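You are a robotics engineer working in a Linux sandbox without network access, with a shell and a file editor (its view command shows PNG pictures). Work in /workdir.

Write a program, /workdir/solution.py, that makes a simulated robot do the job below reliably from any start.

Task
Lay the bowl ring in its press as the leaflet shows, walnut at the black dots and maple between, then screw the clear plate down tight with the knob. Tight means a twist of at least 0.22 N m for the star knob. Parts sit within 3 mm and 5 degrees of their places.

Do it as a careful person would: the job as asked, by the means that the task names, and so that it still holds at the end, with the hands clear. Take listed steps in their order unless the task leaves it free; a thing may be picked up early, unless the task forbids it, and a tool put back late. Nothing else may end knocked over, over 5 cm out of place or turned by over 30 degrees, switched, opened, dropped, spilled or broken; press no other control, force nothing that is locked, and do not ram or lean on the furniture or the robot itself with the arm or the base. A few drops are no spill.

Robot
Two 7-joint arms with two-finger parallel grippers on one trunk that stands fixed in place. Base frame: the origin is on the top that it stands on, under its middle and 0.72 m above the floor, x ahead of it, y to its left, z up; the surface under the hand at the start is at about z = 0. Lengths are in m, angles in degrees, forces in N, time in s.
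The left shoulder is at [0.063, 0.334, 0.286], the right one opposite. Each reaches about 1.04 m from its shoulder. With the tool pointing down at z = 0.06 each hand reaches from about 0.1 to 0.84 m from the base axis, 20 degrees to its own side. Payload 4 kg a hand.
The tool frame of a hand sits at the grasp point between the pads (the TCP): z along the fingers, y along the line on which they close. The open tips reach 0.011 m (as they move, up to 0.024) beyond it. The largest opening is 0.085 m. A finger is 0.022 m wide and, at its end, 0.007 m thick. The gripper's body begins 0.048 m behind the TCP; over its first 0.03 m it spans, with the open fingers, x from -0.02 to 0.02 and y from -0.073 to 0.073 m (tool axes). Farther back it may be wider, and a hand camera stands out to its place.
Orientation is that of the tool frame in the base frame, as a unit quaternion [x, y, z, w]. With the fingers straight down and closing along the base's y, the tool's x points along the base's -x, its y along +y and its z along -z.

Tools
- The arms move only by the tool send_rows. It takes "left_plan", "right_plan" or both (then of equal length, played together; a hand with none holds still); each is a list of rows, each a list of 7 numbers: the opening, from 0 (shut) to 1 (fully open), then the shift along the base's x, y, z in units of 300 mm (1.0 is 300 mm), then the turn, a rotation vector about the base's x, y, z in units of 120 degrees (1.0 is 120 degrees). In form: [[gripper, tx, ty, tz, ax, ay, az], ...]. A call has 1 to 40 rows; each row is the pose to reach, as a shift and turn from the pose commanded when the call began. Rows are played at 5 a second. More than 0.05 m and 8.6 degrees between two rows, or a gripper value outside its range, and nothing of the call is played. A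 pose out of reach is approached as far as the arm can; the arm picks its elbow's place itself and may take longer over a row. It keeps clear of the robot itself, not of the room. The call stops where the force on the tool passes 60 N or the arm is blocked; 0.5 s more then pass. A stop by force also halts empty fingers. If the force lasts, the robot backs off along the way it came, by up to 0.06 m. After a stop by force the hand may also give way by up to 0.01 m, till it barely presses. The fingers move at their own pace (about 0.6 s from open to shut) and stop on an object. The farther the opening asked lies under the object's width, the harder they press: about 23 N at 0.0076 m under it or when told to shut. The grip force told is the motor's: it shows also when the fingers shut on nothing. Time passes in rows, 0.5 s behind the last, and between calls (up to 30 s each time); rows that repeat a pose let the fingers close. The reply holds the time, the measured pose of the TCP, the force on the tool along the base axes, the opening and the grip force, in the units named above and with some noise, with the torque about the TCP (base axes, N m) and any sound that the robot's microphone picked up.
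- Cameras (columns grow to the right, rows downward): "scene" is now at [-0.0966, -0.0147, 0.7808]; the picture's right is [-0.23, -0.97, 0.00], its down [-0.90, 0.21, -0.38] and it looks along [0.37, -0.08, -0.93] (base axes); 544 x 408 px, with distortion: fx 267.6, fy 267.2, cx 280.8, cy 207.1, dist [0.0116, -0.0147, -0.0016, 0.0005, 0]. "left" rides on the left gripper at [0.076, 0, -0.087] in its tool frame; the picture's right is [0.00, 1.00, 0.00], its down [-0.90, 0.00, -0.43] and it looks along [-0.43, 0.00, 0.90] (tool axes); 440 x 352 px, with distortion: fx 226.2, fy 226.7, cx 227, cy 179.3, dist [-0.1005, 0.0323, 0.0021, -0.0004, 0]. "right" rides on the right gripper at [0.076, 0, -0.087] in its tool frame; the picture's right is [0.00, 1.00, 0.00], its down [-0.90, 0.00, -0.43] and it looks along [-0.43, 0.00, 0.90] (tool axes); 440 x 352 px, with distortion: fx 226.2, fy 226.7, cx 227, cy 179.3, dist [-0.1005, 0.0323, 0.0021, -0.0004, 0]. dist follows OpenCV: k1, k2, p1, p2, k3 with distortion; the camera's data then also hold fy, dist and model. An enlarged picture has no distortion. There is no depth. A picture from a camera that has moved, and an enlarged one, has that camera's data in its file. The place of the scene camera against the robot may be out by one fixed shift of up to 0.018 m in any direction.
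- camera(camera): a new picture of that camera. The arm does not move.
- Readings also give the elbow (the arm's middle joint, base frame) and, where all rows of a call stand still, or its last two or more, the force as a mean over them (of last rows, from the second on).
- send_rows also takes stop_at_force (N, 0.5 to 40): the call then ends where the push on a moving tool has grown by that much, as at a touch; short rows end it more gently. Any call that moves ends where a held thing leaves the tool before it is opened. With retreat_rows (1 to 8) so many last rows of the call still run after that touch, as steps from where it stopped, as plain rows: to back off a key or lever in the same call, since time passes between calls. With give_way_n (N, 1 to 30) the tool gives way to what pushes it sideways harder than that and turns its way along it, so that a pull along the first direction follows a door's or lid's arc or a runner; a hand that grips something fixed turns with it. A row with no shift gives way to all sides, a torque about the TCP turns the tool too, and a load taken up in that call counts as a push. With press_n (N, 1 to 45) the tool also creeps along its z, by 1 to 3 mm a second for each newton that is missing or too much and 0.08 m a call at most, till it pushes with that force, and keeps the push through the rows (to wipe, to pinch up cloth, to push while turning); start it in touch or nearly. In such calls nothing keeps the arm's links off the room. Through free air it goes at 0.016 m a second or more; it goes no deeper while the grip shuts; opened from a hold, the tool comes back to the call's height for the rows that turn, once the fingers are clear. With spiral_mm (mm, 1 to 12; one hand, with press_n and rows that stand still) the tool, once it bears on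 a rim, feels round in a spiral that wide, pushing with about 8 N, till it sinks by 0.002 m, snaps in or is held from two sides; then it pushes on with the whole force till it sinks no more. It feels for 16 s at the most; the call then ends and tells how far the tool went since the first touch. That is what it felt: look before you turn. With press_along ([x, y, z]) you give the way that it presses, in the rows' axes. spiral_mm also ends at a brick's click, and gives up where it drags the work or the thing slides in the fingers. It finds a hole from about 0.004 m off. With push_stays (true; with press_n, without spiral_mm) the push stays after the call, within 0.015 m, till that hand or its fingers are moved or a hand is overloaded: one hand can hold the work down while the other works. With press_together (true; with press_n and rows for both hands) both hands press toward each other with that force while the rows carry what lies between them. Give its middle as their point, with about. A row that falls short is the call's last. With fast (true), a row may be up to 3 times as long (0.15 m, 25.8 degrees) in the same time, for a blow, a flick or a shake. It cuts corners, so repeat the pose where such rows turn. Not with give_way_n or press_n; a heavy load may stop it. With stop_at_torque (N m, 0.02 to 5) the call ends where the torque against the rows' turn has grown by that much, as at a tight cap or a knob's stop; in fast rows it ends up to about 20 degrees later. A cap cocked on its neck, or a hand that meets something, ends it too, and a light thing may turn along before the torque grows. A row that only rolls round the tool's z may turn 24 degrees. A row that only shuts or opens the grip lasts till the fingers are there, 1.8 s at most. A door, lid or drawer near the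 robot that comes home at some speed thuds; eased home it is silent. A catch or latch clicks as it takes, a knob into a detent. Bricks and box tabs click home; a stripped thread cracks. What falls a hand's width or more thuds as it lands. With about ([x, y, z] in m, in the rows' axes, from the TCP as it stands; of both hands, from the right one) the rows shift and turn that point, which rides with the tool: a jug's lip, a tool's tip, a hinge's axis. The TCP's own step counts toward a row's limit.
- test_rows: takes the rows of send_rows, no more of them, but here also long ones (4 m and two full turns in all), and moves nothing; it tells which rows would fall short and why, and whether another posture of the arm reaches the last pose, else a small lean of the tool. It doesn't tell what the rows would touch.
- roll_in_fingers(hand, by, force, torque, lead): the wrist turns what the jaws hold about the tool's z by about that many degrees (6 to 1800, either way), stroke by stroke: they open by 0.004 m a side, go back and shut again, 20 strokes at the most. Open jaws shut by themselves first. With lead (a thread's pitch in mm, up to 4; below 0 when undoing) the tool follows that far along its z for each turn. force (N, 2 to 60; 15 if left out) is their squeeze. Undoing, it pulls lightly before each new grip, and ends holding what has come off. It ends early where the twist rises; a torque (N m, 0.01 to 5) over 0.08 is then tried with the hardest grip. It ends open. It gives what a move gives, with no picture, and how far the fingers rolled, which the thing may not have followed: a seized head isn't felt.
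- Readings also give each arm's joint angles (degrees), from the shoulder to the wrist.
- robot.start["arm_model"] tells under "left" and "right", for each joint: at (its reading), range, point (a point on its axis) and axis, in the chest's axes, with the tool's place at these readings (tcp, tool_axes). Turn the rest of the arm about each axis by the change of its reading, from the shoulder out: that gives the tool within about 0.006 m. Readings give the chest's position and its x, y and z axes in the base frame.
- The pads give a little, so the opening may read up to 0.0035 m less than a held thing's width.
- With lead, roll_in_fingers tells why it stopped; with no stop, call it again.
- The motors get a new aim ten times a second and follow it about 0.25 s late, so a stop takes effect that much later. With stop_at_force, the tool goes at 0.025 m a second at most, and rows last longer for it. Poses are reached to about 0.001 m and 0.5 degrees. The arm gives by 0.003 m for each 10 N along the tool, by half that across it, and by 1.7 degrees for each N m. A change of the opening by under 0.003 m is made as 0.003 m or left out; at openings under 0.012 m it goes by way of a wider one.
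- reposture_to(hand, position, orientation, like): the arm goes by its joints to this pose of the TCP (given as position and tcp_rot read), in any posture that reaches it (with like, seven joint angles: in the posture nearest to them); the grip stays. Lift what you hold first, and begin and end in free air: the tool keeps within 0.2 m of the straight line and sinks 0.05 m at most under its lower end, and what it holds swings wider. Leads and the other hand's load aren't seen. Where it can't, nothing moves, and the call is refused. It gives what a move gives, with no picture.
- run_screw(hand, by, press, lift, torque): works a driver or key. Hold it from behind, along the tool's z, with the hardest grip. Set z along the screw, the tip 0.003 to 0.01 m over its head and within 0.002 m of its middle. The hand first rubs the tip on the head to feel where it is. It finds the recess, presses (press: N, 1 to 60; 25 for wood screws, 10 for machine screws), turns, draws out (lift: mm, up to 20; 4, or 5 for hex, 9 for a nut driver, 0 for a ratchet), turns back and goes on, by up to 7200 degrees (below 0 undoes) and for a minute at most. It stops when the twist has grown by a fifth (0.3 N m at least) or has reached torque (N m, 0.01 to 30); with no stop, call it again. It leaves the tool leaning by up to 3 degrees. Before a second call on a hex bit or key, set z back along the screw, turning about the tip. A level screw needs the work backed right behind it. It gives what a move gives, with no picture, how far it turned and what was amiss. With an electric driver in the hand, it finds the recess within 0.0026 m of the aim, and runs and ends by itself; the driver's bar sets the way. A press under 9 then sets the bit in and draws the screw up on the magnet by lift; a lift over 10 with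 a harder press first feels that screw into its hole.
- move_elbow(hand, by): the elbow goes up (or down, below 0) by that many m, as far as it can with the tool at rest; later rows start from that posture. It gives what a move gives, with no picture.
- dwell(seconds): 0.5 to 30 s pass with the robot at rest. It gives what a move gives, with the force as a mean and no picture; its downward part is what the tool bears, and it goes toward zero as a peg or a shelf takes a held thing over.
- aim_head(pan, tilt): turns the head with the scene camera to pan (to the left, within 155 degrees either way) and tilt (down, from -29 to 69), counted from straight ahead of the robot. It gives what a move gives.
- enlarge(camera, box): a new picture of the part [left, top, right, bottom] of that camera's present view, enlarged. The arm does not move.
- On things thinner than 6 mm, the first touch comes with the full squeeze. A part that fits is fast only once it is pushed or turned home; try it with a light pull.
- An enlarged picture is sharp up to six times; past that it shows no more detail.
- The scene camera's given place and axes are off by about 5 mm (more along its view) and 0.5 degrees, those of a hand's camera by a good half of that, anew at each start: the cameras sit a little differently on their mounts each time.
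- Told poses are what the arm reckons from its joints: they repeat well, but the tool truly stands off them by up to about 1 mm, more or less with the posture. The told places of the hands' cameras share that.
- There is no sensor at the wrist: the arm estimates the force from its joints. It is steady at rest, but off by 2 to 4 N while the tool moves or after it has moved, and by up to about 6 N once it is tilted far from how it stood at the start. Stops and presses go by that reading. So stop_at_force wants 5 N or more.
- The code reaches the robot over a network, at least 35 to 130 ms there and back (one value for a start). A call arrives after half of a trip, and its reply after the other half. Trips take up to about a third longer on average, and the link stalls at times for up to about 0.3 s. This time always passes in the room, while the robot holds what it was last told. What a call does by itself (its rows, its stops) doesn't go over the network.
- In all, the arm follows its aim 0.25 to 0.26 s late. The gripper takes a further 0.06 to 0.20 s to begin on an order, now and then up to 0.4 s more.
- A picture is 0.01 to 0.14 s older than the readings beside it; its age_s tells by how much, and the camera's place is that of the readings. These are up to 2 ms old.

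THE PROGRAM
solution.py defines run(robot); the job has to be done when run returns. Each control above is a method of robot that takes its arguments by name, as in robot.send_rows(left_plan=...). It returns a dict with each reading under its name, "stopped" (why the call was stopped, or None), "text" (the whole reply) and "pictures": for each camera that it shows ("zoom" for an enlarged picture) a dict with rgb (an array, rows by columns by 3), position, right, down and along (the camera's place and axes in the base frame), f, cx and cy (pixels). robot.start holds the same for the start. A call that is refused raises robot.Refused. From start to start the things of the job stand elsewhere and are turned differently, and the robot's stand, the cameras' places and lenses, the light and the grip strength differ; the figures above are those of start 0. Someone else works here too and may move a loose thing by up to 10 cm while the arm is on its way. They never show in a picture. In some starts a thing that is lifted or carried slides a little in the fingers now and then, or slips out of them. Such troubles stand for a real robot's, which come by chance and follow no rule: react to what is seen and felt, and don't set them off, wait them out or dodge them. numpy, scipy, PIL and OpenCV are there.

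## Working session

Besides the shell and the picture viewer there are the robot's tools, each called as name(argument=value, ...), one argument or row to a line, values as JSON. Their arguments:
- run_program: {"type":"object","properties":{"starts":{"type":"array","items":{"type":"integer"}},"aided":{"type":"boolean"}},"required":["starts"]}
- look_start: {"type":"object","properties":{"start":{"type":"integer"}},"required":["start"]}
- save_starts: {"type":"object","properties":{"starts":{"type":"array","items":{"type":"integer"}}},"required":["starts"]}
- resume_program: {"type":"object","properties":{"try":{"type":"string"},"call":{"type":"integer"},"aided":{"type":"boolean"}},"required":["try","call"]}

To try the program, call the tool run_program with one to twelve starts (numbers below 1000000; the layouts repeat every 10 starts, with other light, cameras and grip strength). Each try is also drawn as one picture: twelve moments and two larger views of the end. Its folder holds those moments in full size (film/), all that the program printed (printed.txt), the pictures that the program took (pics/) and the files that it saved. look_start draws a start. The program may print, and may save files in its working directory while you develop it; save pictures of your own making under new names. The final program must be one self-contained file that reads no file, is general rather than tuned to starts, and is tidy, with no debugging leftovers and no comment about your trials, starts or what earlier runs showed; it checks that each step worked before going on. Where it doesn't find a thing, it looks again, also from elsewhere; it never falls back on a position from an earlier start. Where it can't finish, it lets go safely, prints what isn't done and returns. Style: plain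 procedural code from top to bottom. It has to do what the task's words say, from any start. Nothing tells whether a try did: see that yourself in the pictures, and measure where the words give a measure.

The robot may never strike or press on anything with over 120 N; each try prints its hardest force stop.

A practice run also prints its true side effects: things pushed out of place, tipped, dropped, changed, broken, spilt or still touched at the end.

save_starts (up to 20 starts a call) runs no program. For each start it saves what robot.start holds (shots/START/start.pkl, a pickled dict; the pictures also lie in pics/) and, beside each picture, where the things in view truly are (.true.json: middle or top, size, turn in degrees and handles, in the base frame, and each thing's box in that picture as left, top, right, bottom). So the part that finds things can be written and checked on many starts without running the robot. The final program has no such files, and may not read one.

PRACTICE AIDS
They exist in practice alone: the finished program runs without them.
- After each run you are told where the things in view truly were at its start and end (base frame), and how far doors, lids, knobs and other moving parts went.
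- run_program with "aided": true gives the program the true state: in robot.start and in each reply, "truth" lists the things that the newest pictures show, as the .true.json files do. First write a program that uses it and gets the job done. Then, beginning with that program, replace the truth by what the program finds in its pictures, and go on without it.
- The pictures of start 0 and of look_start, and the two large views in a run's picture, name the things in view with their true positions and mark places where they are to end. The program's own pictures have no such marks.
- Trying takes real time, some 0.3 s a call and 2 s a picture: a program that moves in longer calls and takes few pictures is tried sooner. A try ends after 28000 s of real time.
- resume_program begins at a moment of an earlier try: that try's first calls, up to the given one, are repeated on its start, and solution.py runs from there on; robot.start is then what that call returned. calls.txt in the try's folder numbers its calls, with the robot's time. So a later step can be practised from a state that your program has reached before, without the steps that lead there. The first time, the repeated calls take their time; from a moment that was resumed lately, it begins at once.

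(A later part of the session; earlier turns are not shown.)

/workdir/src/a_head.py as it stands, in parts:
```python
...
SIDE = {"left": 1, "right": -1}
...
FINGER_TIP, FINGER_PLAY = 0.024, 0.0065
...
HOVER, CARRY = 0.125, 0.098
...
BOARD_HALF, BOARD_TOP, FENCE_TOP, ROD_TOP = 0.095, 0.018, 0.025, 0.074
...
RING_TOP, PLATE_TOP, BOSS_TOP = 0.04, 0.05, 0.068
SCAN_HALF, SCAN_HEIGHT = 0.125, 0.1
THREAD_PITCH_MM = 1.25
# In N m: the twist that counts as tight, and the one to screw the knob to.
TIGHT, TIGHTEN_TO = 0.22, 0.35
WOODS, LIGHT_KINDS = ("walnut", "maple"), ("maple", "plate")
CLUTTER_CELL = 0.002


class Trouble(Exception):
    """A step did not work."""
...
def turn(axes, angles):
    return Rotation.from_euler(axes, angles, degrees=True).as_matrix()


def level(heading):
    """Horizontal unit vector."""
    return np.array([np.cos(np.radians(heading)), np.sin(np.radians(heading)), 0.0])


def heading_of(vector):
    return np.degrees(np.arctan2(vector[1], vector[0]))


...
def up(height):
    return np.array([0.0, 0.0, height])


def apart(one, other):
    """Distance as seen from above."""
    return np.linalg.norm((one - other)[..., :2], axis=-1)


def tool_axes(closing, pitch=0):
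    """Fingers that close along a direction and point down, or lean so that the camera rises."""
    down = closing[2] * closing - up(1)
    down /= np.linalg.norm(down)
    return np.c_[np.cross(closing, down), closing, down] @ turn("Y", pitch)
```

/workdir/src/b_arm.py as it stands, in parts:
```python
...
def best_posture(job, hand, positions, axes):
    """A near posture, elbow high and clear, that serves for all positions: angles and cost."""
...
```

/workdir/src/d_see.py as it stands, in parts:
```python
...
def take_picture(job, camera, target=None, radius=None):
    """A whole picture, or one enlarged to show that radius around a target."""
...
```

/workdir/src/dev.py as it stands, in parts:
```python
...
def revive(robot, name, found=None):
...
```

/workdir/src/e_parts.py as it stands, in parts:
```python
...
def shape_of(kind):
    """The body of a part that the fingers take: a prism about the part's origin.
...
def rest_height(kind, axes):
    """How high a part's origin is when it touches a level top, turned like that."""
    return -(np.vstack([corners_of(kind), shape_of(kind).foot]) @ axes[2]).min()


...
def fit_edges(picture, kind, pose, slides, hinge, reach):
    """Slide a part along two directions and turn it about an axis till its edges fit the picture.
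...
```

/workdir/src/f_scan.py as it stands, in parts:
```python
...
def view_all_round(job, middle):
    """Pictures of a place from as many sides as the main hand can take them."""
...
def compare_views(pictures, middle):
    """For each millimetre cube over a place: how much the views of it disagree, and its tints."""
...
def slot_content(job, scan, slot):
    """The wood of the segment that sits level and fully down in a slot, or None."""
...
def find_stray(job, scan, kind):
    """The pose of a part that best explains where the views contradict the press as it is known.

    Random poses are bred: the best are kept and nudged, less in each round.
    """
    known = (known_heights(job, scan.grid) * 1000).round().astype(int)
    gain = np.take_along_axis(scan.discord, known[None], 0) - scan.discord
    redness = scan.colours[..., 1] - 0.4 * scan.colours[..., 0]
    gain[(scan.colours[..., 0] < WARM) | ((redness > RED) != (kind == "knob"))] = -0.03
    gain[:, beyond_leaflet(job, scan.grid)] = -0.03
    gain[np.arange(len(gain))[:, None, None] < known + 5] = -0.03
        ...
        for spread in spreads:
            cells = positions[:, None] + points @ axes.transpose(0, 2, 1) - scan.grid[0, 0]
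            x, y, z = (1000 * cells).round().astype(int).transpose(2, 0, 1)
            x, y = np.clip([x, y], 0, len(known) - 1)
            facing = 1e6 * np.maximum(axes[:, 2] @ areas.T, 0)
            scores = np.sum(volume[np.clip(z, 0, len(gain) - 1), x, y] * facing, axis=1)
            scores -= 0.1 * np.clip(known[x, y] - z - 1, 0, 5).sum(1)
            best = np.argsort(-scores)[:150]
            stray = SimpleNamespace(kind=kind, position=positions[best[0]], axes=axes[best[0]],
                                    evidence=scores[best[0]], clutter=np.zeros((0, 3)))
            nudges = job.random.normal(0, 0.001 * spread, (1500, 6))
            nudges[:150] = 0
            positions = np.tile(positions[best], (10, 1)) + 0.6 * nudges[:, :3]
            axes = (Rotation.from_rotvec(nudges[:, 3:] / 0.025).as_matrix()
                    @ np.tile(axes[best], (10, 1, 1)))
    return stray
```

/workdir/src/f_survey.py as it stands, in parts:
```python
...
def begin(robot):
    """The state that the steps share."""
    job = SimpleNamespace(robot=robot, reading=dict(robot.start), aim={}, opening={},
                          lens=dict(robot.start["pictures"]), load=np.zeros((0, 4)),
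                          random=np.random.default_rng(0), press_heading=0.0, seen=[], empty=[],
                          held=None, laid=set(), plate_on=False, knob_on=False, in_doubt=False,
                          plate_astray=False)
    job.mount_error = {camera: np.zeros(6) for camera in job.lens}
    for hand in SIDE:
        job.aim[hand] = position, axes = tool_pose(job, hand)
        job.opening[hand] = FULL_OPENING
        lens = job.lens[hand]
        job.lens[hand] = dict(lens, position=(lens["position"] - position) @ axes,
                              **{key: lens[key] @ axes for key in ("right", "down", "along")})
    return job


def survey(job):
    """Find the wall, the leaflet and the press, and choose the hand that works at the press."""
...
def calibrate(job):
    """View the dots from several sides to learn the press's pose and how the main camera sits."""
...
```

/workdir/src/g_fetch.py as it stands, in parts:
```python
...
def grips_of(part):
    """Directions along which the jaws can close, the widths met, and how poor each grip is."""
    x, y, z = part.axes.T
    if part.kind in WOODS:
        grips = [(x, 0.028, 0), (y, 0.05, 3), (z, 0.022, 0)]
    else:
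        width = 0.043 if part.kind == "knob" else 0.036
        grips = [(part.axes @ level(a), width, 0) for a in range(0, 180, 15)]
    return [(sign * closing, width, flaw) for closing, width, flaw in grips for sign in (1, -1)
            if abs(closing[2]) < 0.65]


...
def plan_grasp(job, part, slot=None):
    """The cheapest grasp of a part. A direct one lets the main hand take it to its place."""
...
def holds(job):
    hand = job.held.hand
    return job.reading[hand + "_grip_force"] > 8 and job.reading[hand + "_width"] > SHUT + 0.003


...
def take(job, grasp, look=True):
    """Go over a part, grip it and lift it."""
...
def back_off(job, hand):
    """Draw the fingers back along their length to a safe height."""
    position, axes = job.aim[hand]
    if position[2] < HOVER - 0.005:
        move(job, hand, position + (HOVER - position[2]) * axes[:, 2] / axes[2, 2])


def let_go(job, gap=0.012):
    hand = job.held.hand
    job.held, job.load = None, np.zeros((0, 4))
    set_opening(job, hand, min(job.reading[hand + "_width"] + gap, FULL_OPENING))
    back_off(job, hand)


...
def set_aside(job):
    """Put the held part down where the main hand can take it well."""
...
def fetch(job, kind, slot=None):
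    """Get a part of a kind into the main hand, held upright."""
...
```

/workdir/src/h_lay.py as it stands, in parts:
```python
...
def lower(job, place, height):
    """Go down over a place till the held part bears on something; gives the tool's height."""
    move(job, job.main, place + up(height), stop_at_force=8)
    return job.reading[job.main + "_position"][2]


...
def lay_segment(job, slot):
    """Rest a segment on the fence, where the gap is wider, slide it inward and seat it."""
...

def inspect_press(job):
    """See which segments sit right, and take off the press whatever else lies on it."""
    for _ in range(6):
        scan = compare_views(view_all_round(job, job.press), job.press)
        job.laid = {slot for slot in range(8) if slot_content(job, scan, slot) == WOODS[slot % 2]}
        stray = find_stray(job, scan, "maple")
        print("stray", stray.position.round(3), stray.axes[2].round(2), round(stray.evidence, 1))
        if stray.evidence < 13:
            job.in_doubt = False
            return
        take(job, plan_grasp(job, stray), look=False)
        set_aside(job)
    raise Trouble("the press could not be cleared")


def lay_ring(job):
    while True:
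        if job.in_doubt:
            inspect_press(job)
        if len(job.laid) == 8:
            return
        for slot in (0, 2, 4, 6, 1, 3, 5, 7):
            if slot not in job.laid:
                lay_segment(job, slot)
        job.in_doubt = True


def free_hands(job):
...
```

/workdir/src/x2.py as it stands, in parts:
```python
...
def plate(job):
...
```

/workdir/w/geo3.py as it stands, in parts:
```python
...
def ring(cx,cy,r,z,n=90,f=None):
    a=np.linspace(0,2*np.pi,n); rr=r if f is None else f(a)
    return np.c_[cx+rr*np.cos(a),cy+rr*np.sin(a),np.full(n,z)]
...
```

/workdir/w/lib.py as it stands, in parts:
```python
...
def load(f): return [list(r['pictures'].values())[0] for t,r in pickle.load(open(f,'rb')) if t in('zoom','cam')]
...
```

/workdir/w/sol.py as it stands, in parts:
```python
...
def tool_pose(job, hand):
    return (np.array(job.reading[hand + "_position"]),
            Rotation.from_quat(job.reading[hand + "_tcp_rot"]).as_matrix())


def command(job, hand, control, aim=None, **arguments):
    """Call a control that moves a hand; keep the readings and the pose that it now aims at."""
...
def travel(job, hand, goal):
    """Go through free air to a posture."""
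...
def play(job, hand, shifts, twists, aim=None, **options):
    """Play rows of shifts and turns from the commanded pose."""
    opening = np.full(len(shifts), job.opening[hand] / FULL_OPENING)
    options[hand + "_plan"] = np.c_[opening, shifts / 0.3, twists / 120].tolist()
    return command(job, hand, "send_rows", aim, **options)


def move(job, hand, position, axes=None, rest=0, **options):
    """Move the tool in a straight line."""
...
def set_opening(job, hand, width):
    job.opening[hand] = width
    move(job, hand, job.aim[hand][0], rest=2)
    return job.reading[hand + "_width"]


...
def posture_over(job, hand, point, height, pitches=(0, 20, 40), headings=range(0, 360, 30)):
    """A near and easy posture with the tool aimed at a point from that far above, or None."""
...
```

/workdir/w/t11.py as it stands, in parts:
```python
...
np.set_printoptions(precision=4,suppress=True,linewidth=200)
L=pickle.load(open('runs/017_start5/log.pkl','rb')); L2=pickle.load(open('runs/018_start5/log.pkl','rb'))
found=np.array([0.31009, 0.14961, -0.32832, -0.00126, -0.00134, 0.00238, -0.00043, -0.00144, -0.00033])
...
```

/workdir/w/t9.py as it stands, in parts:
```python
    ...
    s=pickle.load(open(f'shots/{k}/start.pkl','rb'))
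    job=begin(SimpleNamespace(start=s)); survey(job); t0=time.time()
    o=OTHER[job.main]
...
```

```bash
cd /workdir && python3 - <<'E'
import pickle
L=pickle.load(open('runs/018_start5/log.pkl','rb'))
print([L[i][2]['stopped'] for i in (14,16,18)])
p='src/h_lay.py'; s=open(p).read()
s=s[:s.index('def inspect_press')]
s=s.replace('''    move(job, job.main, place + up(height), stop_at_force=8)
''','''    move(job, job.main, place * [1, 1, 0] + up(height), stop_at_force=8)
''')
s+='''def inspect_press(job):
    """See what sits right in the press, and take off whatever else lies on it."""
    for _ in range(8):
        scan = compare_views(view_all_round(job, job.press), job.press)
        stray = None
        if job.plate_astray:
            stray = find_stray(job, scan, "plate")
            job.plate_astray = stray is not None
        if stray is None and not job.plate_on:
            job.laid = {slot for slot in range(8)
                        if slot_content(job, scan, slot) == WOODS[slot % 2]}
        stray = stray or find_stray(job, scan, "knob" if job.plate_on else "maple")
        if stray is None:
            job.in_doubt = False
            return
        if stray.kind == "plate" and apart(stray.position, job.press) < 0.004:
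            travel(job, job.main, over_rod(job, HOVER))
            job.plate_on = is_down(job, "plate")
            job.plate_astray = not job.plate_on
            if job.plate_on:
                continue
        take(job, plan_grasp(job, stray), look=False)
        set_aside(job)
    raise Trouble("the press could not be cleared")


'''
open(p,'w').write(s)

p='src/f_scan.py'; s=open(p).read()
s=s.replace('''            stray = SimpleNamespace(kind=kind, position=positions[best[0]], axes=axes[best[0]],
                                    evidence=scores[best[0]], clutter=np.zeros((0, 3)))
''','')
s=s.replace('''    return stray
''','''    print("stray", kind, positions[0].round(3), axes[0][:, 2].round(2), round(scores.max(), 1))
    if scores.max() < STRAY_EVIDENCE[kind]:
        return None
    right_way_up = axes[0] @ turn("X", 180 * (axes[0][2, 2] < 0))
    return SimpleNamespace(kind=kind, position=positions[0], axes=right_way_up,
                           clutter=np.zeros((0, 3)))
''')
s=s.replace('''    """The pose of a part that best explains where the views contradict the press as it is known.
''','''    """A part posed to explain where the views contradict the press as it is known, or None.
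''')
open(p,'w').write(s)
p='src/a_head.py'; s=open(p).read()
s=s.replace("THREAD_PITCH_MM","STRAY_EVIDENCE = {\"maple\": 13, \"plate\": 13, \"knob\": 13}\nTHREAD_PITCH_MM")
open(p,'w').write(s)

open('src/i_clamp.py','w').write('''# ---------------------------------------------------------------- plate and knob

def over_rod(job, height):
    """A posture over the rod from which the wrist can turn far in the sense that tightens."""
    postures = [best_posture(job, job.main, job.press + up(height), tool_axes(level(heading)))[0]
                for heading in range(0, 360, 20)]
    return min((q for q in postures if q is not None), default=None,
               key=lambda q: abs(SIDE[job.main] * q[6] + 135))


def gap_under(job, kind):
    """How far the plate or the knob is above its seat, as seen from over the rod; None if unseen."""
    seat = job.press + up(rest_height(kind, np.eye(3)) + (RING_TOP if kind == "plate" else BOSS_TOP))
    picture = take_picture(job, job.main, seat, 0.045)
    slides = [job.aim[job.main][1][:, 1], up(1)]
    fits = [fit_edges(picture, kind, (seat + up(gap), turn("Z", heading)), slides, up(1), 0.004)
            for gap in (0, 0.006) for heading in range(0, shape_of(kind).period, 15)]
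    pose, fit = max(fits, key=lambda option: option[1])
    print("   gap", kind, (pose[0] - seat).round(4), round(heading_of(pose[1][:, 0]), 1), round(fit, 2))
    return pose[0][2] - seat[2] if fit > 0.45 and apart(pose[0], seat) < 0.002 else None


def is_down(job, kind):
    gap = gap_under(job, kind)
    return gap is not None and abs(gap) < 0.0025


def twist_about_rod(job, angle, step, **options):
    """Turn the tool where it is, in the sense that tightens."""
    twists = np.arange(step, angle + step, step)[:, None] * up(-1)
    return play(job, job.main, np.zeros_like(twists), twists, **options)


def lay_plate(job):
    """Thread the plate on the rod, boss up, and lower it onto the ring."""
    hand = job.main
    fetch(job, "plate")
    hang = job.held.tool[0][2]
    travel(job, hand, posture_over(job, hand, job.press, hang + CARRY, [0]))
    move(job, hand, job.press + OFF + up(hang + ROD_TOP + 0.012))
    height = lower(job, job.press + OFF, hang + RING_TOP - 0.004)
    if height > hang + ROD_TOP - 0.008:
        move(job, hand, job.aim[hand][0], rest=3, press_n=10, spiral_mm=4)
        height = lower(job, tool_pose(job, hand)[0], hang + RING_TOP - 0.004)
    print("   plate at", round(height - hang - RING_TOP, 4))
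    if height > hang + RING_TOP + 0.012:
        raise Trouble("the plate did not go down the rod")
    let_go(job)
    move(job, hand, job.press + up(HOVER))
    job.plate_on = is_down(job, "plate")
    if not job.plate_on:
        job.in_doubt = job.plate_astray = True
        raise Trouble("the plate does not lie flat on the ring")


def start_knob(job):
    """Press the knob on the rod and turn it till a light pull no longer takes it off."""
    hand = job.main
    fetch(job, "knob")
    hang = job.held.tool[0][2]
    travel(job, hand, over_rod(job, hang + CARRY))
    height = lower(job, job.press + OFF, hang + ROD_TOP - 0.004)
    print("   knob at", round(height - hang - ROD_TOP, 4))
    if height > hang + ROD_TOP + 0.012:
        raise Trouble("the knob did not come down on the rod")
    twist_about_rod(job, 280, 14, press_n=7)
    if not move(job, hand, job.aim[hand][0] + up(0.01), stop_at_force=12)["stopped"]:
        raise Trouble("the knob did not take the thread")
    job.knob_on = True
    let_go(job)


def straddle_knob(job):
    """Bring the open fingers down round the knob on the rod."""
    hand = job.main
    set_opening(job, hand, KNOB_WIDTH + 0.02)
    travel(job, hand, over_rod(job, HOVER))
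    gap = gap_under(job, "knob")
    if gap is None:
        job.knob_on, job.in_doubt = False, True
        raise Trouble("the knob is not on the rod")
    star = job.press + up(BOSS_TOP + gap + rest_height("knob", np.eye(3)))
    if move(job, hand, star + up(FINGER_TIP - shape_of("knob").depth), stop_at_force=10)["stopped"]:
        raise Trouble("the fingers did not get round the knob")


def measure_twist(job, squeeze):
    """Turn on with a light grip till the fingers slip; gives the twist that the knob withstands."""
    key = job.main + "_wrist_torque"
    idle = twist_about_rod(job, 12, 4)[key][2]
    set_opening(job, job.main, KNOB_WIDTH - squeeze)
    twist = twist_about_rod(job, 40, 4)[key][2] - idle
    set_opening(job, job.main, KNOB_WIDTH + 0.02)
    print("   twist", squeeze, twist)
    return twist


def tighten_knob(job):
    """Run the knob down, then check by the twist and by eye that it is tight on the plate."""
    hand = job.main
    straddle_knob(job)
    for _ in range(5):
        if command(job, hand, "roll_in_fingers", by=1800, force=15, torque=TIGHTEN_TO,
                   lead=THREAD_PITCH_MM)["stopped"]:
            break
    back_off(job, hand)
    straddle_knob(job)
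    tight = any(measure_twist(job, squeeze) > 1.4 * TIGHT for squeeze in (0.002, 0.005, 0.008))
    back_off(job, hand)
    job.tight = tight and is_down(job, "knob")
    if not job.tight:
        raise Trouble("the knob is not tight on the plate")


''')
open('src/j_main.py','w').write('''# ---------------------------------------------------------------- the job

def next_step(job):
    """Do the first thing that is still to be done, in the order of the leaflet."""
    open_slots = [slot for slot in (0, 2, 4, 6, 1, 3, 5, 7) if slot not in job.laid]
    if job.press_heading is None:
        calibrate(job)
    elif job.in_doubt:
        inspect_press(job)
    elif open_slots:
        lay_segment(job, open_slots[0])
        job.in_doubt = len(open_slots) == 1
    elif not job.plate_on:
        lay_plate(job)
    elif not job.knob_on:
        start_knob(job)
    else:
        tighten_knob(job)


def note_mishap(job):
    """A part that was in the hand near the press may have ended up on it."""
    if job.held and apart(job.aim[job.held.hand][0], job.press) < 0.27:
        job.in_doubt = True
        job.plate_astray |= job.held.part.kind == "plate"


def free_hands(job):
    """Put down what is still held, and bring the hands up."""
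    if job.held and holds(job):
        position = job.aim[job.held.hand][0]
        height = job.held.tool[0][2] - job.held.part.position[2] + CARRY + 0.015
        move(job, job.held.hand, position + up(max(0, height - position[2])))
        set_aside(job)
    elif job.held:
        let_go(job)
    for hand in SIDE:
        back_off(job, hand)


def work(job):
    """Go on, after mishaps too, till the knob is tight or the mishaps are too many."""
    mishaps = 0
    while not job.tight:
        try:
            free_hands(job)
            next_step(job)
        except Trouble as trouble:
            print(f"Mishap: {trouble}.")
            mishaps += 1
            if mishaps == MOST_MISHAPS:
                raise
            note_mishap(job)


def stand_clear(job):
    """Leave nothing in the hands and the arms out of the way, as far as that can be done."""
    for step, *arguments in ((free_hands,), (park, "left"), (park, "right")) * 2:
        try:
            step(job, *arguments)
        except Trouble as trouble:
            print(f"Mishap: {trouble}.")


def run(robot):
    job = begin(robot)
    try:
        survey(job)
    except Trouble as trouble:
        print(f"Nothing is done: {trouble}.")
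        return
    try:
        work(job)
        print("The ring is laid and the plate is screwed down tight.")
    except Trouble:
        steps = {f"{8 - len(job.laid)} segments are not laid": len(job.laid) == 8,
                 "the plate is not on": job.plate_on, "the knob is not tight": job.tight}
        print("Giving up:", "; ".join(text for text, done in steps.items() if not done) + ".")
    stand_clear(job)
''')
p='src/a_head.py'; s=open(p).read()
s=s.replace("THREAD_PITCH_MM = 1.25","KNOB_WIDTH, THREAD_PITCH_MM = 0.043, 1.25").replace("CLUTTER_CELL = 0.002\n","CLUTTER_CELL = 0.002\nMOST_MISHAPS = 14\nOFF = np.zeros(3)\n")
open(p,'w').write(s)
p='src/g_fetch.py'; s=open(p).read()
s=s.replace("width = 0.043 if","width = KNOB_WIDTH if")
open(p,'w').write(s)
p='src/f_survey.py'; s=open(p).read()
s=s.replace("press_heading=0.0,","press_heading=None,").replace("plate_astray=False)","plate_astray=False, tight=False)")
open(p,'w').write(s)
E
cat > src/x7.py <<'E'


def run(robot):
    job = revive(robot, '017_start5')
    job.laid = set(range(8)); job.plate_on = True
    hand = job.main
    print(is_down(job, 'plate'))
    job.seen = [SimpleNamespace(kind='knob', position=np.array([0.4533, 0.0189, 0.0165]), axes=turn('Z', 5), clutter=np.zeros((0, 3)))]
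    for off in (0.004, 0.0025, 0.0015, 0):
        OFF[0] = off
        try:
            start_knob(job); break
        except Trouble as t:
            print('T', off, t); free_hands(job)
    work(job); stand_clear(job)
E
: > src/x0.py; w/build.sh src/x7.py; sed -i 's/job=begin(SimpleNamespace(start=s)); survey(job);/job=begin(SimpleNamespace(start=s)); survey(job); job.press_heading=0;/' w/t9.py; python3 w/t9.py | grep -v "^grasp"
```

```text
[None, None, 'the twist at the wrist rose to the torque asked for']
0 left 1 [np.float64(1.0), np.float64(0.6), np.float64(0.1), np.float64(0.1), np.float64(0.2), np.float64(0.3), np.float64(0.4), np.float64(0.5), np.float64(0.6), np.float64(0.7), np.float64(0.8), np.float64(0.9)] 0.0
     ['wL0d2.7', 'wL39-8.7', 'mL0d3.4', 'wL0d1.5', 'mL0d0.6', 'wL0d1.8', 'mL0d0.9', 'pR0-5.6'] 0.2
1 right 1 [np.float64(0.3), np.float64(0.2), np.float64(0.1), np.float64(0.0), np.float64(0.1), np.float64(1.1), np.float64(0.9), np.float64(0.8), np.float64(0.7), np.float64(0.6), np.float64(0.5), np.float64(0.4)] 0.0
     ['wR0d1.5', 'mL0-5.8', 'wR0d1.2', 'mR26-6.9', 'wL0-5.6', 'mR0d1.4', 'wR0d1.0', 'mL0-5.5', 'pL13-8.8', 'kL0-5.6'] 0.2
2 left 1 [np.float64(1.0), np.float64(0.6), np.float64(0.1), np.float64(0.1), np.float64(0.2), np.float64(0.3), np.float64(0.4), np.float64(0.5), np.float64(0.6), np.float64(0.7), np.float64(0.8), np.float64(0.9)] 0.0
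     ['wL0d0.7', 'wL26-11.4', 'mL0d1.0', 'wL0d1.1', 'mR0-5.6', 'wL0d1.3', 'mL0d0.5', 'pR0-5.5', 'kL13-6.4', 'mR0-5.5', 'wL0d1.2'] 0.0
3 right 1 [np.float64(0.4), np.float64(2.8), np.float64(1.7), np.float64(0.1), np.float64(0.1), np.float64(0.1), np.float64(1.6), np.float64(3.6), np.float64(2.6), np.float64(0.7), np.float64(0.6), np.float64(0.5)] 0.0
     ['wR0d0.9', 'mR0d0.8', 'wR0d1.9', 'wR26-12.0', 'mR0d1.7', 'wR0d1.8', 'mR0d3.7', 'pL13-8.9', 'kR0d1.9', 'wR0d0.6', 'mR13-8.2'] 0.0
4 right 1 [np.float64(0.4), np.float64(0.3), np.float64(0.2), np.float64(0.1), np.float64(0.1), np.float64(0.6), np.float64(1.0), np.float64(0.9), np.float64(0.8), np.float64(0.7), np.float64(0.6), np.float64(0.5)] 0.0
     ['wR0d1.7', 'mR26-14.1', 'wR0d0.7', 'wR0d2.3', 'mR0d1.0', 'wR0d0.7', 'mR13-5.6', 'pL0-5.2', 'kR0d0.2'] 0.0
5 right 1 [np.float64(0.3), np.float64(0.2), np.float64(0.1), np.float64(0.1), np.float64(0.1), np.float64(1.1), np.float64(0.9), np.float64(0.8), np.float64(0.8), np.float64(0.6), np.float64(0.5), np.float64(0.4)] 0.0
     ['wR0d1.6', 'mR0d0.8', 'wR0d1.1', 'mR0d3.7', 'wR0d0.9', 'mL0-5.7', 'wR0-6.6', 'mR0d1.4', 'pL0-5.3', 'kR0d0.2'] 0.0
6 right 1 [np.float64(0.4), np.float64(0.3), np.float64(0.2), np.float64(0.1), np.float64(0.1), np.float64(0.6), np.float64(1.0), np.float64(0.9), np.float64(0.8), np.float64(0.7), np.float64(0.6), np.float64(0.5)] 0.0
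     ['wR39-11.9', 'mR0d0.5', 'wR26-7.8', 'mR0d2.0', 'wL0-5.5', 'mL0-5.7', 'wR0d1.6', 'mL0-5.6', 'pL0-5.2', 'kR0d0.1'] 0.0
7 right 1 [np.float64(0.4), np.float64(0.3), np.float64(0.2), np.float64(0.1), np.float64(0.1), np.float64(1.1), np.float64(1.0), np.float64(0.9), np.float64(0.8), np.float64(0.7), np.float64(0.6), np.float64(0.5)] 0.0
     ['wR0d1.8', 'mR0d2.1', 'wL0-5.6', 'mL0-7.5', 'mR0d0.9', 'wR0d1.8', 'mR0d0.8', 'pL0-5.2', 'kR0d0.4', 'wR13-6.0'] 0.0
8 left 1 [np.float64(1.0), np.float64(0.6), np.float64(0.1), np.float64(0.1), np.float64(0.2), np.float64(0.3), np.float64(0.4), np.float64(0.5), np.float64(0.6), np.float64(0.7), np.float64(0.8), np.float64(0.9)] 0.0
     ['wL0d1.2', 'wL13-5.8', 'mL0d1.8', 'wL0d1.7', 'mR0-5.4', 'mL0d3.7', 'pR0-5.6', 'kR0-5.4'] 0.1
9 right 1 [np.float64(0.4), np.float64(0.3), np.float64(0.2), np.float64(0.1), np.float64(0.1), np.float64(0.6), np.float64(1.0), np.float64(0.9), np.float64(0.8), np.float64(0.7), np.float64(0.6), np.float64(0.5)] 0.0
     ['wR26-7.0', 'mL13-9.8', 'wR0d0.7', 'mR13-6.1', 'wR0d2.7', 'mR0d0.8', 'wL0-7.7', 'mR0d0.9', 'pL0-5.3', 'kR0d0.2'] 0.0
```

resume_program(
  try="017_start5",
  call=495,
  aided=true,
)

```text
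start 5: the program ran to its end; ended at 1302 s after 63 calls; force stops 0; side effects: none; picture: runs/021_start5/film.png
truly, at the start (base frame, m): walnut segment middle [0.454, 0.139, 0.011], turned 50.0 degrees; maple segment middle [0.16, -0.042, 0.011], turned -91.0 degrees; walnut segment middle [0.446, -0.12, 0.011], turned -165.0 degrees; maple segment middle [0.135, 0.232, 0.011], turned 1.0 degrees; walnut segment middle [0.319, 0.309, 0.011], turned 18.0 degrees; maple segment middle [0.109, -0.115, 0.011], turned -87.0 degrees; walnut segment middle [0.357, 0.035, 0.011], turned 149.0 degrees; maple segment middle [0.154, 0.165, 0.011], turned -129.0 degrees; press plate middle [0.356, 0.444, 0.014], turned 109.0 degrees; star knob middle [0.454, 0.02, 0.012], turned 125.0 degrees; bowl ring leaflet middle [0.622, 0.121, 0.133], turned -96.0 degrees; long walnut strip middle [0.57, 0.65, 0.011], turned -22.0 degrees
truly, at the end (base frame, m): walnut segment middle [0.36, 0.15, 0.029], turned -90.0 degrees; maple segment middle [0.274, 0.115, 0.029], turned 135.0 degrees; walnut segment middle [0.26, 0.15, 0.029], turned 90.0 degrees; maple segment middle [0.276, 0.186, 0.029], turned 45.0 degrees; walnut segment middle [0.311, 0.2, 0.029], turned 0.0 degrees; maple segment middle [0.345, 0.115, 0.029], turned -135.0 degrees; walnut segment middle [0.309, 0.1, 0.029], turned 180.0 degrees; maple segment middle [0.345, 0.186, 0.029], turned -45.0 degrees; press plate middle [0.31, 0.149, 0.054], turned 41.0 degrees; star knob middle [0.31, 0.15, 0.08], turned -120.0 degrees
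.2, -1.4, 0.0] 0.0623 0.1 [59, 43, -5, 82, 4, 54, -33] fingers rolled: 11.0 strokes: 2 stopped: the twist at the wrist rose to the torque asked for [0.28, -0.12, -0.1]
   #42 send_ 1252.5s r [0.3102, 0.1503, 0.1246] [-3.8, -0.6, -0.8] 0.0623 0.0 [59, 41, -5, 81, 4, 57, -33]
   #43 send_ 1253.7s r [0.31, 0.1497, 0.1251] [-3.7, -0.7, -1.1] 0.0623 0.1 [59, 41, -5, 81, 4, 57, -33]
   #44 repos 1262.5s r [0.3096, 0.1498, 0.125] [-2.0, -1.6, -0.2] 0.0623 0.1 [61, 41, -2, 81, 1, 57, 126]
   #45 enlarge 
   gap knob [ 0.     -0.0002 -0.002 ] 17.9 0.69
   #46 send_ 1264.6s r [0.31, 0.1497, 0.0982] [-3.2, -0.4, 1.9] 0.0623 0.1 [61, 43, -2, 83, 2, 53, 125]
   #47 send_ 1265.8s r [0.3104, 0.15, 0.0983] [-2.8, -0.7, -0.3] 0.0623 0.0 [63, 43, 1, 83, -1, 53, 116]
   #48 send_ 1267.2s r [0.3105, 0.1501, 0.0983] [-2.6, -0.7, -0.4] 0.0423 2.6 [63, 43, 1, 83, -1, 53, 116]
   #49 send_ 1270.2s r [0.3103, 0.1499, 0.0995] [-3.7, -3.7, 3.3] 0.0429 17.9 [69, 43, 12, 83, -10, 54, 83]
   #50 send_ 1272.2s r [0.3103, 0.1499, 0.0994] [-3.0, -3.1, 1.1] 0.0635 0.1 [69, 43, 12, 83, -10, 54, 83]
   twist 0.002 -0.07
   #51 send_ 1273.3s r [0.3095, 0.1498, 0.0983] [-3.5, -1.4, -0.1] 0.0635 0.1 [70, 43, 14, 83, -12, 54, 73]
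   #52 send_ 1275.1s r [0.3101, 0.1501, 0.0983] [-4.0, 0.9, 0.7] 0.0429 17.8 [70, 43, 14, 83, -12, 54, 73]
   #53 send_ 1278.2s r [0.3103, 0.1496, 0.0984] [-2.5, -1.8, 2.7] 0.0415 18.1 [76, 44, 25, 83, -21, 56, 40]
   #54 send_ 1279.8s r [0.3103, 0.1496, 0.0984] [-2.6, -1.5, 1.4] 0.0635 0.0 [76, 44, 25, 83, -21, 56, 39]
   twist 0.005 0.03
   #55 send_ 1280.9s r [0.3096, 0.1497, 0.0986] [-1.8, -1.2, 1.6] 0.0635 0.2 [78, 44, 27, 83, -23, 57, 29]
   #56 send_ 1282.8s r [0.3102, 0.1496, 0.0987] [-2.1, -0.9, 2.0] 0.0429 30.3 [78, 44, 28, 83, -23, 57, 29]
   #57 send_ 1285.4s r [0.3104, 0.1499, 0.0988] [-1.3, -1.9, 1.2] 0.0429 30.3 [83, 46, 37, 84, -31, 59, -3]
   #58 send_ 1286.9s r [0.3103, 0.1499, 0.0987] [-2.4, -1.6, 0.9] 0.0635 0.1 [83, 47, 37, 84, -31, 59, -4]
   twist 0.008 0.7
   #59 send_ 1287.9s r [0.3098, 0.1503, 0.1249] [-2.7, -1.5, 1.2] 0.0635 0.0 [84, 45, 40, 82, -30, 63, -4]
   #60 enlarge 
   gap knob [-0.0001  0.0001 -0.0006] 0.0 0.67
   #61 repos 1291.8s r [0.198, -0.2201, 0.1967] [-2.3, 0.6, 2.1] 0.0635 0.2 [64, -11, 21, 138, 5, 51, 0]
   #62 repos 1299.5s r [0.125, -0.4701, 0.2895] [-0.3, -0.8, 0.9] 0.0635 0.1 [-95, -22, -17, 125, -6, 76, -1]
   #63 repos 1301.7s r [0.0595, -0.6924, 0.2678] [-3.1, 0.0, 0.4] 0.0635 0.0 [-88, 10, 2, 103, 0, 67, 1]
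real 316
```

```bash
cd /workdir && cut -c1-230 runs/021_start5/printed.txt
```

```text
   #1 enlarge 
   gap plate [-0.0007 -0.0004  0.0002] -1.2 0.48
True
grasp knob right 0 [0.94 0.34 0.  ] 0.043 True 0.0 0.1
   #2 send_ 1016.7s r [0.3102, 0.1497, 0.1247] [-1.5, -2.0, -1.2] 0.0557 0.0 [61, 41, -2, 81, 1, 57, 56]
   #3 repos 1018.3s r [0.4542, 0.0191, 0.1252] [-2.6, -1.8, -0.6] 0.0557 0.0 [40, 39, -1, 85, 0, 55, 68]
   #4 enlarge 
   look right knob [0.454 0.017] ('knob', array([0.4534, 0.0194, 0.0165]), np.float64(-85.0), array([0., 0., 1.]), np.float64(0.78), [('knob', 0.32), ('knob', 0.72), ('knob', 0.71), ('knob', 0.67)])
   #5 send_ 1021.0s r [0.4536, 0.0197, 0.0583] [-0.8, -1.0, 2.4] 0.0557 0.0 [40, 45, -1, 88, 1, 46, 67]
   #6 send_ 1022.6s r [0.4531, 0.0196, 0.0323] [-2.6, -1.3, 1.8] 0.0557 0.2 [40, 47, -1, 89, 1, 43, 67]
   #7 send_ 1024.1s r [0.453, 0.0196, 0.0324] [-2.9, -1.5, 1.7] 0.0415 30.5 [40, 47, -1, 89, 1, 43, 67]
   #8 send_ 1025.7s r [0.4531, 0.0192, 0.1312] [-1.4, -1.3, 0.4] 0.0415 30.6 [40, 38, -1, 84, 0, 56, 67]
   #9 repos 1029.4s r [0.3104, 0.1495, 0.1307] [-2.0, -2.6, 2.8] 0.0415 30.8 [61, 40, -2, 81, 1, 58, 126]
   #10 send_ 1031.4s r [0.3139, 0.1501, 0.1078] [-2.7, -0.7, 1.8] 0.0415 30.8 [60, 42, -2, 82, 1, 55, 126] stopped in row 2 (right hand): the force on the tool changed by as much as was asked; the commanded pose now lies on the ro
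   knob at 0.0013
   #11 send_ 1039.2s r [0.3132, 0.1501, 0.1079] [-3.2, -2.1, 5.5] 0.0415 30.9 [92, 53, 58, 83, -46, 69, -117]
   #12 send_ 1040.1s r [0.3131, 0.1494, 0.1147] [-1.8, -1.4, -2.0] 0.0415 30.7 [92, 52, 58, 83, -46, 69, -117]
T 0.004 the knob did not take the thread
   #13 send_ 1040.9s r [0.3133, 0.1496, 0.1254] [-1.0, -0.9, -0.7] 0.0415 30.2 [92, 51, 58, 82, -45, 70, -118]
   #14 camera 
   set aside at [0.15  0.1   0.016] [0. 0. 1.]
   #15 repos 1043.5s r [0.3638, 0.1126, 0.1399] [-2.3, -1.3, -1.6] 0.0415 30.5 [70, 41, 27, 82, -19, 61, -112]
   #16 repos 1045.5s r [0.1496, 0.0994, 0.1302] [-2.0, -3.5, 2.3] 0.0415 30.6 [78, 29, 0, 103, 0, 47, -87]
   #17 send_ 1047.0s r [0.1506, 0.0997, 0.0525] [-3.2, -1.5, -0.7] 0.0415 30.5 [78, 37, 0, 107, 0, 35, -87]
   #18 send_ 1048.7s r [0.1507, 0.1006, 0.032] [-2.0, -1.5, 1.9] 0.0415 30.9 [78, 40, 0, 107, 0, 32, -87] stopped in row 2 (right hand): the force on the tool changed by as much as was asked; the commanded pose now lies on the row
   #19 send_ 1050.1s r [0.1507, 0.1006, 0.0319] [-2.0, -1.2, 1.2] 0.0531 0.1 [78, 40, 0, 107, 0, 32, -87]
   #20 send_ 1051.6s r [0.1497, 0.1, 0.1249] [-2.8, -1.8, 0.2] 0.0531 0.1 [79, 29, 1, 103, 0, 46, -87]
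grasp knob right 0 [ 0.57 -0.82  0.  ] 0.043 True 0.0 0.2
   #21 send_ 1052.8s r [0.1498, 0.1001, 0.1248] [-2.5, -2.2, 0.3] 0.0563 0.0 [78, 30, 0, 103, 0, 46, -87]
   #22 repos 1055.8s r [0.1502, 0.0998, 0.1247] [-1.5, -1.5, 2.0] 0.0563 0.0 [77, 30, 0, 103, 0, 47, -43]
   #23 enlarge 
   look right knob [0.148 0.1  ] ('knob', array([0.1494, 0.1006, 0.0165]), np.float64(-84.9), array([0., 0., 1.]), np.float64(0.7), [('knob', 0.25), ('knob', 0.56), ('knob', 0.55), ('knob', 0.52)])
   #24 send_ 1058.4s r [0.1498, 0.1004, 0.0584] [-3.0, -0.7, 2.3] 0.0563 0.0 [77, 37, 0, 106, 0, 36, -43]
   #25 send_ 1060.0s r [0.1493, 0.1004, 0.0324] [-3.4, -0.9, 0.8] 0.0563 0.1 [77, 40, 0, 107, 0, 32, -43]
   #26 send_ 1061.5s r [0.1495, 0.1004, 0.0325] [-3.6, -0.5, 1.1] 0.0429 30.9 [77, 40, 0, 107, 0, 32, -43]
   #27 send_ 1063.1s r [0.1492, 0.1001, 0.1306] [-1.1, -1.9, -1.0] 0.0429 31.5 [77, 29, 0, 102, 0, 47, -43]
   #28 repos 1072.4s r [0.3104, 0.1504, 0.1303] [-2.5, -0.6, -0.2] 0.0429 31.0 [60, 40, -2, 81, 1, 58, 126]
   #29 send_ 1074.3s r [0.3112, 0.1502, 0.1078] [-1.4, -1.5, 1.4] 0.0429 31.2 [60, 42, -2, 82, 2, 55, 125] stopped in row 2 (right hand): the force on the tool changed by as much as was asked; the commanded pose now lies on the ro
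   knob at 0.0013
   #30 send_ 1082.1s r [0.3103, 0.1509, 0.1071] [-6.2, -1.1, 6.3] 0.0429 30.7 [92, 52, 57, 84, -46, 68, -117]
   #31 send_ 1083.4s r [0.3103, 0.1509, 0.1071] [-5.3, -0.2, 0.2] 0.0429 30.6 [92, 52, 57, 84, -46, 68, -117] stopped in row 1 (right hand): the force on the tool changed by as much as was asked; the commanded pose now lies on the
   #32 send_ 1084.8s r [0.3119, 0.1495, 0.107] [-2.6, -1.1, 0.7] 0.0557 0.1 [92, 53, 57, 83, -46, 68, -117]
   #33 send_ 1085.5s r [0.312, 0.1492, 0.1255] [-1.9, -1.5, -0.5] 0.0557 0.0 [92, 51, 58, 82, -44, 70, -118]
   #34 send_ 1086.9s r [0.3119, 0.1493, 0.1255] [-2.1, -1.4, -0.4] 0.0635 0.1 [92, 51, 58, 82, -44, 70, -118]
   #35 repos 1093.8s r [0.3561, 0.1407, 0.1706] [-2.2, -3.4, 0.4] 0.0635 0.0 [58, 39, 1, 74, -1, 65, 4]
   #36 repos 1100.7s r [0.3098, 0.1496, 0.1254] [-2.3, -1.6, 0.4] 0.0635 0.1 [61, 40, -2, 81, 1, 57, 126]
   #37 enlarge 
   gap knob [ 0.     -0.0002  0.0042] 2.9 0.68
   #38 send_ 1102.5s r [0.3101, 0.1498, 0.1044] [-3.1, -1.1, 0.4] 0.0635 0.1 [60, 42, -2, 82, 2, 54, 125]
   #39 roll_ 1168.9s r [0.3104, 0.1499, 0.1032] [-1.3, -2.2, 1.8] 0.0632 0.0 [83, 46, 38, 84, -31, 59, -158] fingers rolled: 1030.0 strokes: 6 [0.3, -0.23, -0.15]
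   #40 roll_ 1230.0s r [0.3101, 0.1504, 0.1012] [-2.0, -2.7, 0.3] 0.0629 0.0 [83, 46, 37, 84, -30, 59, -169] fingers rolled: 730.0 strokes: 5 [0.54, -0.4, 0.04]
   #41 roll_ 1251.6s r [0.3101, 0.1501, 0.1013] [-0.2, -1.4, 0.0] 0.0623 0.1 [59, 43, -5, 82, 4, 54, -33] fingers rolled: 11.0 strokes: 2 stopped: the twist at the wrist rose to the torque asked for [0.28, -0.12, -0.1]
   #42 send_ 1252.5s r [0.3102, 0.1503, 0.1246] [-3.8, -0.6, -0.8] 0.0623 0.0 [59, 41, -5, 81, 4, 57, -33]
   #43 send_ 1253.7s r [0.31, 0.1497, 0.1251] [-3.7, -0.7, -1.1] 0.0623 0.1 [59, 41, -5, 81, 4, 57, -33]
   #44 repos 1262.5s r [0.3096, 0.1498, 0.125] [-2.0, -1.6, -0.2] 0.0623 0.1 [61, 41, -2, 81, 1, 57, 126]
   #45 enlarge 
   gap knob [ 0.     -0.0002 -0.002 ] 17.9 0.69
   #46 send_ 1264.6s r [0.31, 0.1497, 0.0982] [-3.2, -0.4, 1.9] 0.0623 0.1 [61, 43, -2, 83, 2, 53, 125]
   #47 send_ 1265.8s r [0.3104, 0.15, 0.0983] [-2.8, -0.7, -0.3] 0.0623 0.0 [63, 43, 1, 83, -1, 53, 116]
   #48 send_ 1267.2s r [0.3105, 0.1501, 0.0983] [-2.6, -0.7, -0.4] 0.0423 2.6 [63, 43, 1, 83, -1, 53, 116]
   #49 send_ 1270.2s r [0.3103, 0.1499, 0.0995] [-3.7, -3.7, 3.3] 0.0429 17.9 [69, 43, 12, 83, -10, 54, 83]
   #50 send_ 1272.2s r [0.3103, 0.1499, 0.0994] [-3.0, -3.1, 1.1] 0.0635 0.1 [69, 43, 12, 83, -10, 54, 83]
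   twist 0.002 -0.07
   #51 send_ 1273.3s r [0.3095, 0.1498, 0.0983] [-3.5, -1.4, -0.1] 0.0635 0.1 [70, 43, 14, 83, -12, 54, 73]
   #52 send_ 1275.1s r [0.3101, 0.1501, 0.0983] [-4.0, 0.9, 0.7] 0.0429 17.8 [70, 43, 14, 83, -12, 54, 73]
   #53 send_ 1278.2s r [0.3103, 0.1496, 0.0984] [-2.5, -1.8, 2.7] 0.0415 18.1 [76, 44, 25, 83, -21, 56, 40]
   #54 send_ 1279.8s r [0.3103, 0.1496, 0.0984] [-2.6, -1.5, 1.4] 0.0635 0.0 [76, 44, 25, 83, -21, 56, 39]
   twist 0.005 0.03
   #55 send_ 1280.9s r [0.3096, 0.1497, 0.0986] [-1.8, -1.2, 1.6] 0.0635 0.2 [78, 44, 27, 83, -23, 57, 29]
   #56 send_ 1282.8s r [0.3102, 0.1496, 0.0987] [-2.1, -0.9, 2.0] 0.0429 30.3 [78, 44, 28, 83, -23, 57, 29]
   #57 send_ 1285.4s r [0.3104, 0.1499, 0.0988] [-1.3, -1.9, 1.2] 0.0429 30.3 [83, 46, 37, 84, -31, 59, -3]
   #58 send_ 1286.9s r [0.3103, 0.1499, 0.0987] [-2.4, -1.6, 0.9] 0.0635 0.1 [83, 47, 37, 84, -31, 59, -4]
   twist 0.008 0.7
   #59 send_ 1287.9s r [0.3098, 0.1503, 0.1249] [-2.7, -1.5, 1.2] 0.0635 0.0 [84, 45, 40, 82, -30, 63, -4]
   #60 enlarge 
   gap knob [-0.0001  0.0001 -0.0006] 0.0 0.67
   #61 repos 1291.8s r [0.198, -0.2201, 0.1967] [-2.3, 0.6, 2.1] 0.0635 0.2 [64, -11, 21, 138, 5, 51, 0]
   #62 repos 1299.5s r [0.125, -0.4701, 0.2895] [-0.3, -0.8, 0.9] 0.0635 0.1 [-95, -22, -17, 125, -6, 76, -1]
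   #63 repos 1301.7s r [0.0595, -0.6924, 0.2678] [-3.1, 0.0, 0.4] 0.0635 0.0 [-88, 10, 2, 103, 0, 67, 1]
real 316
```

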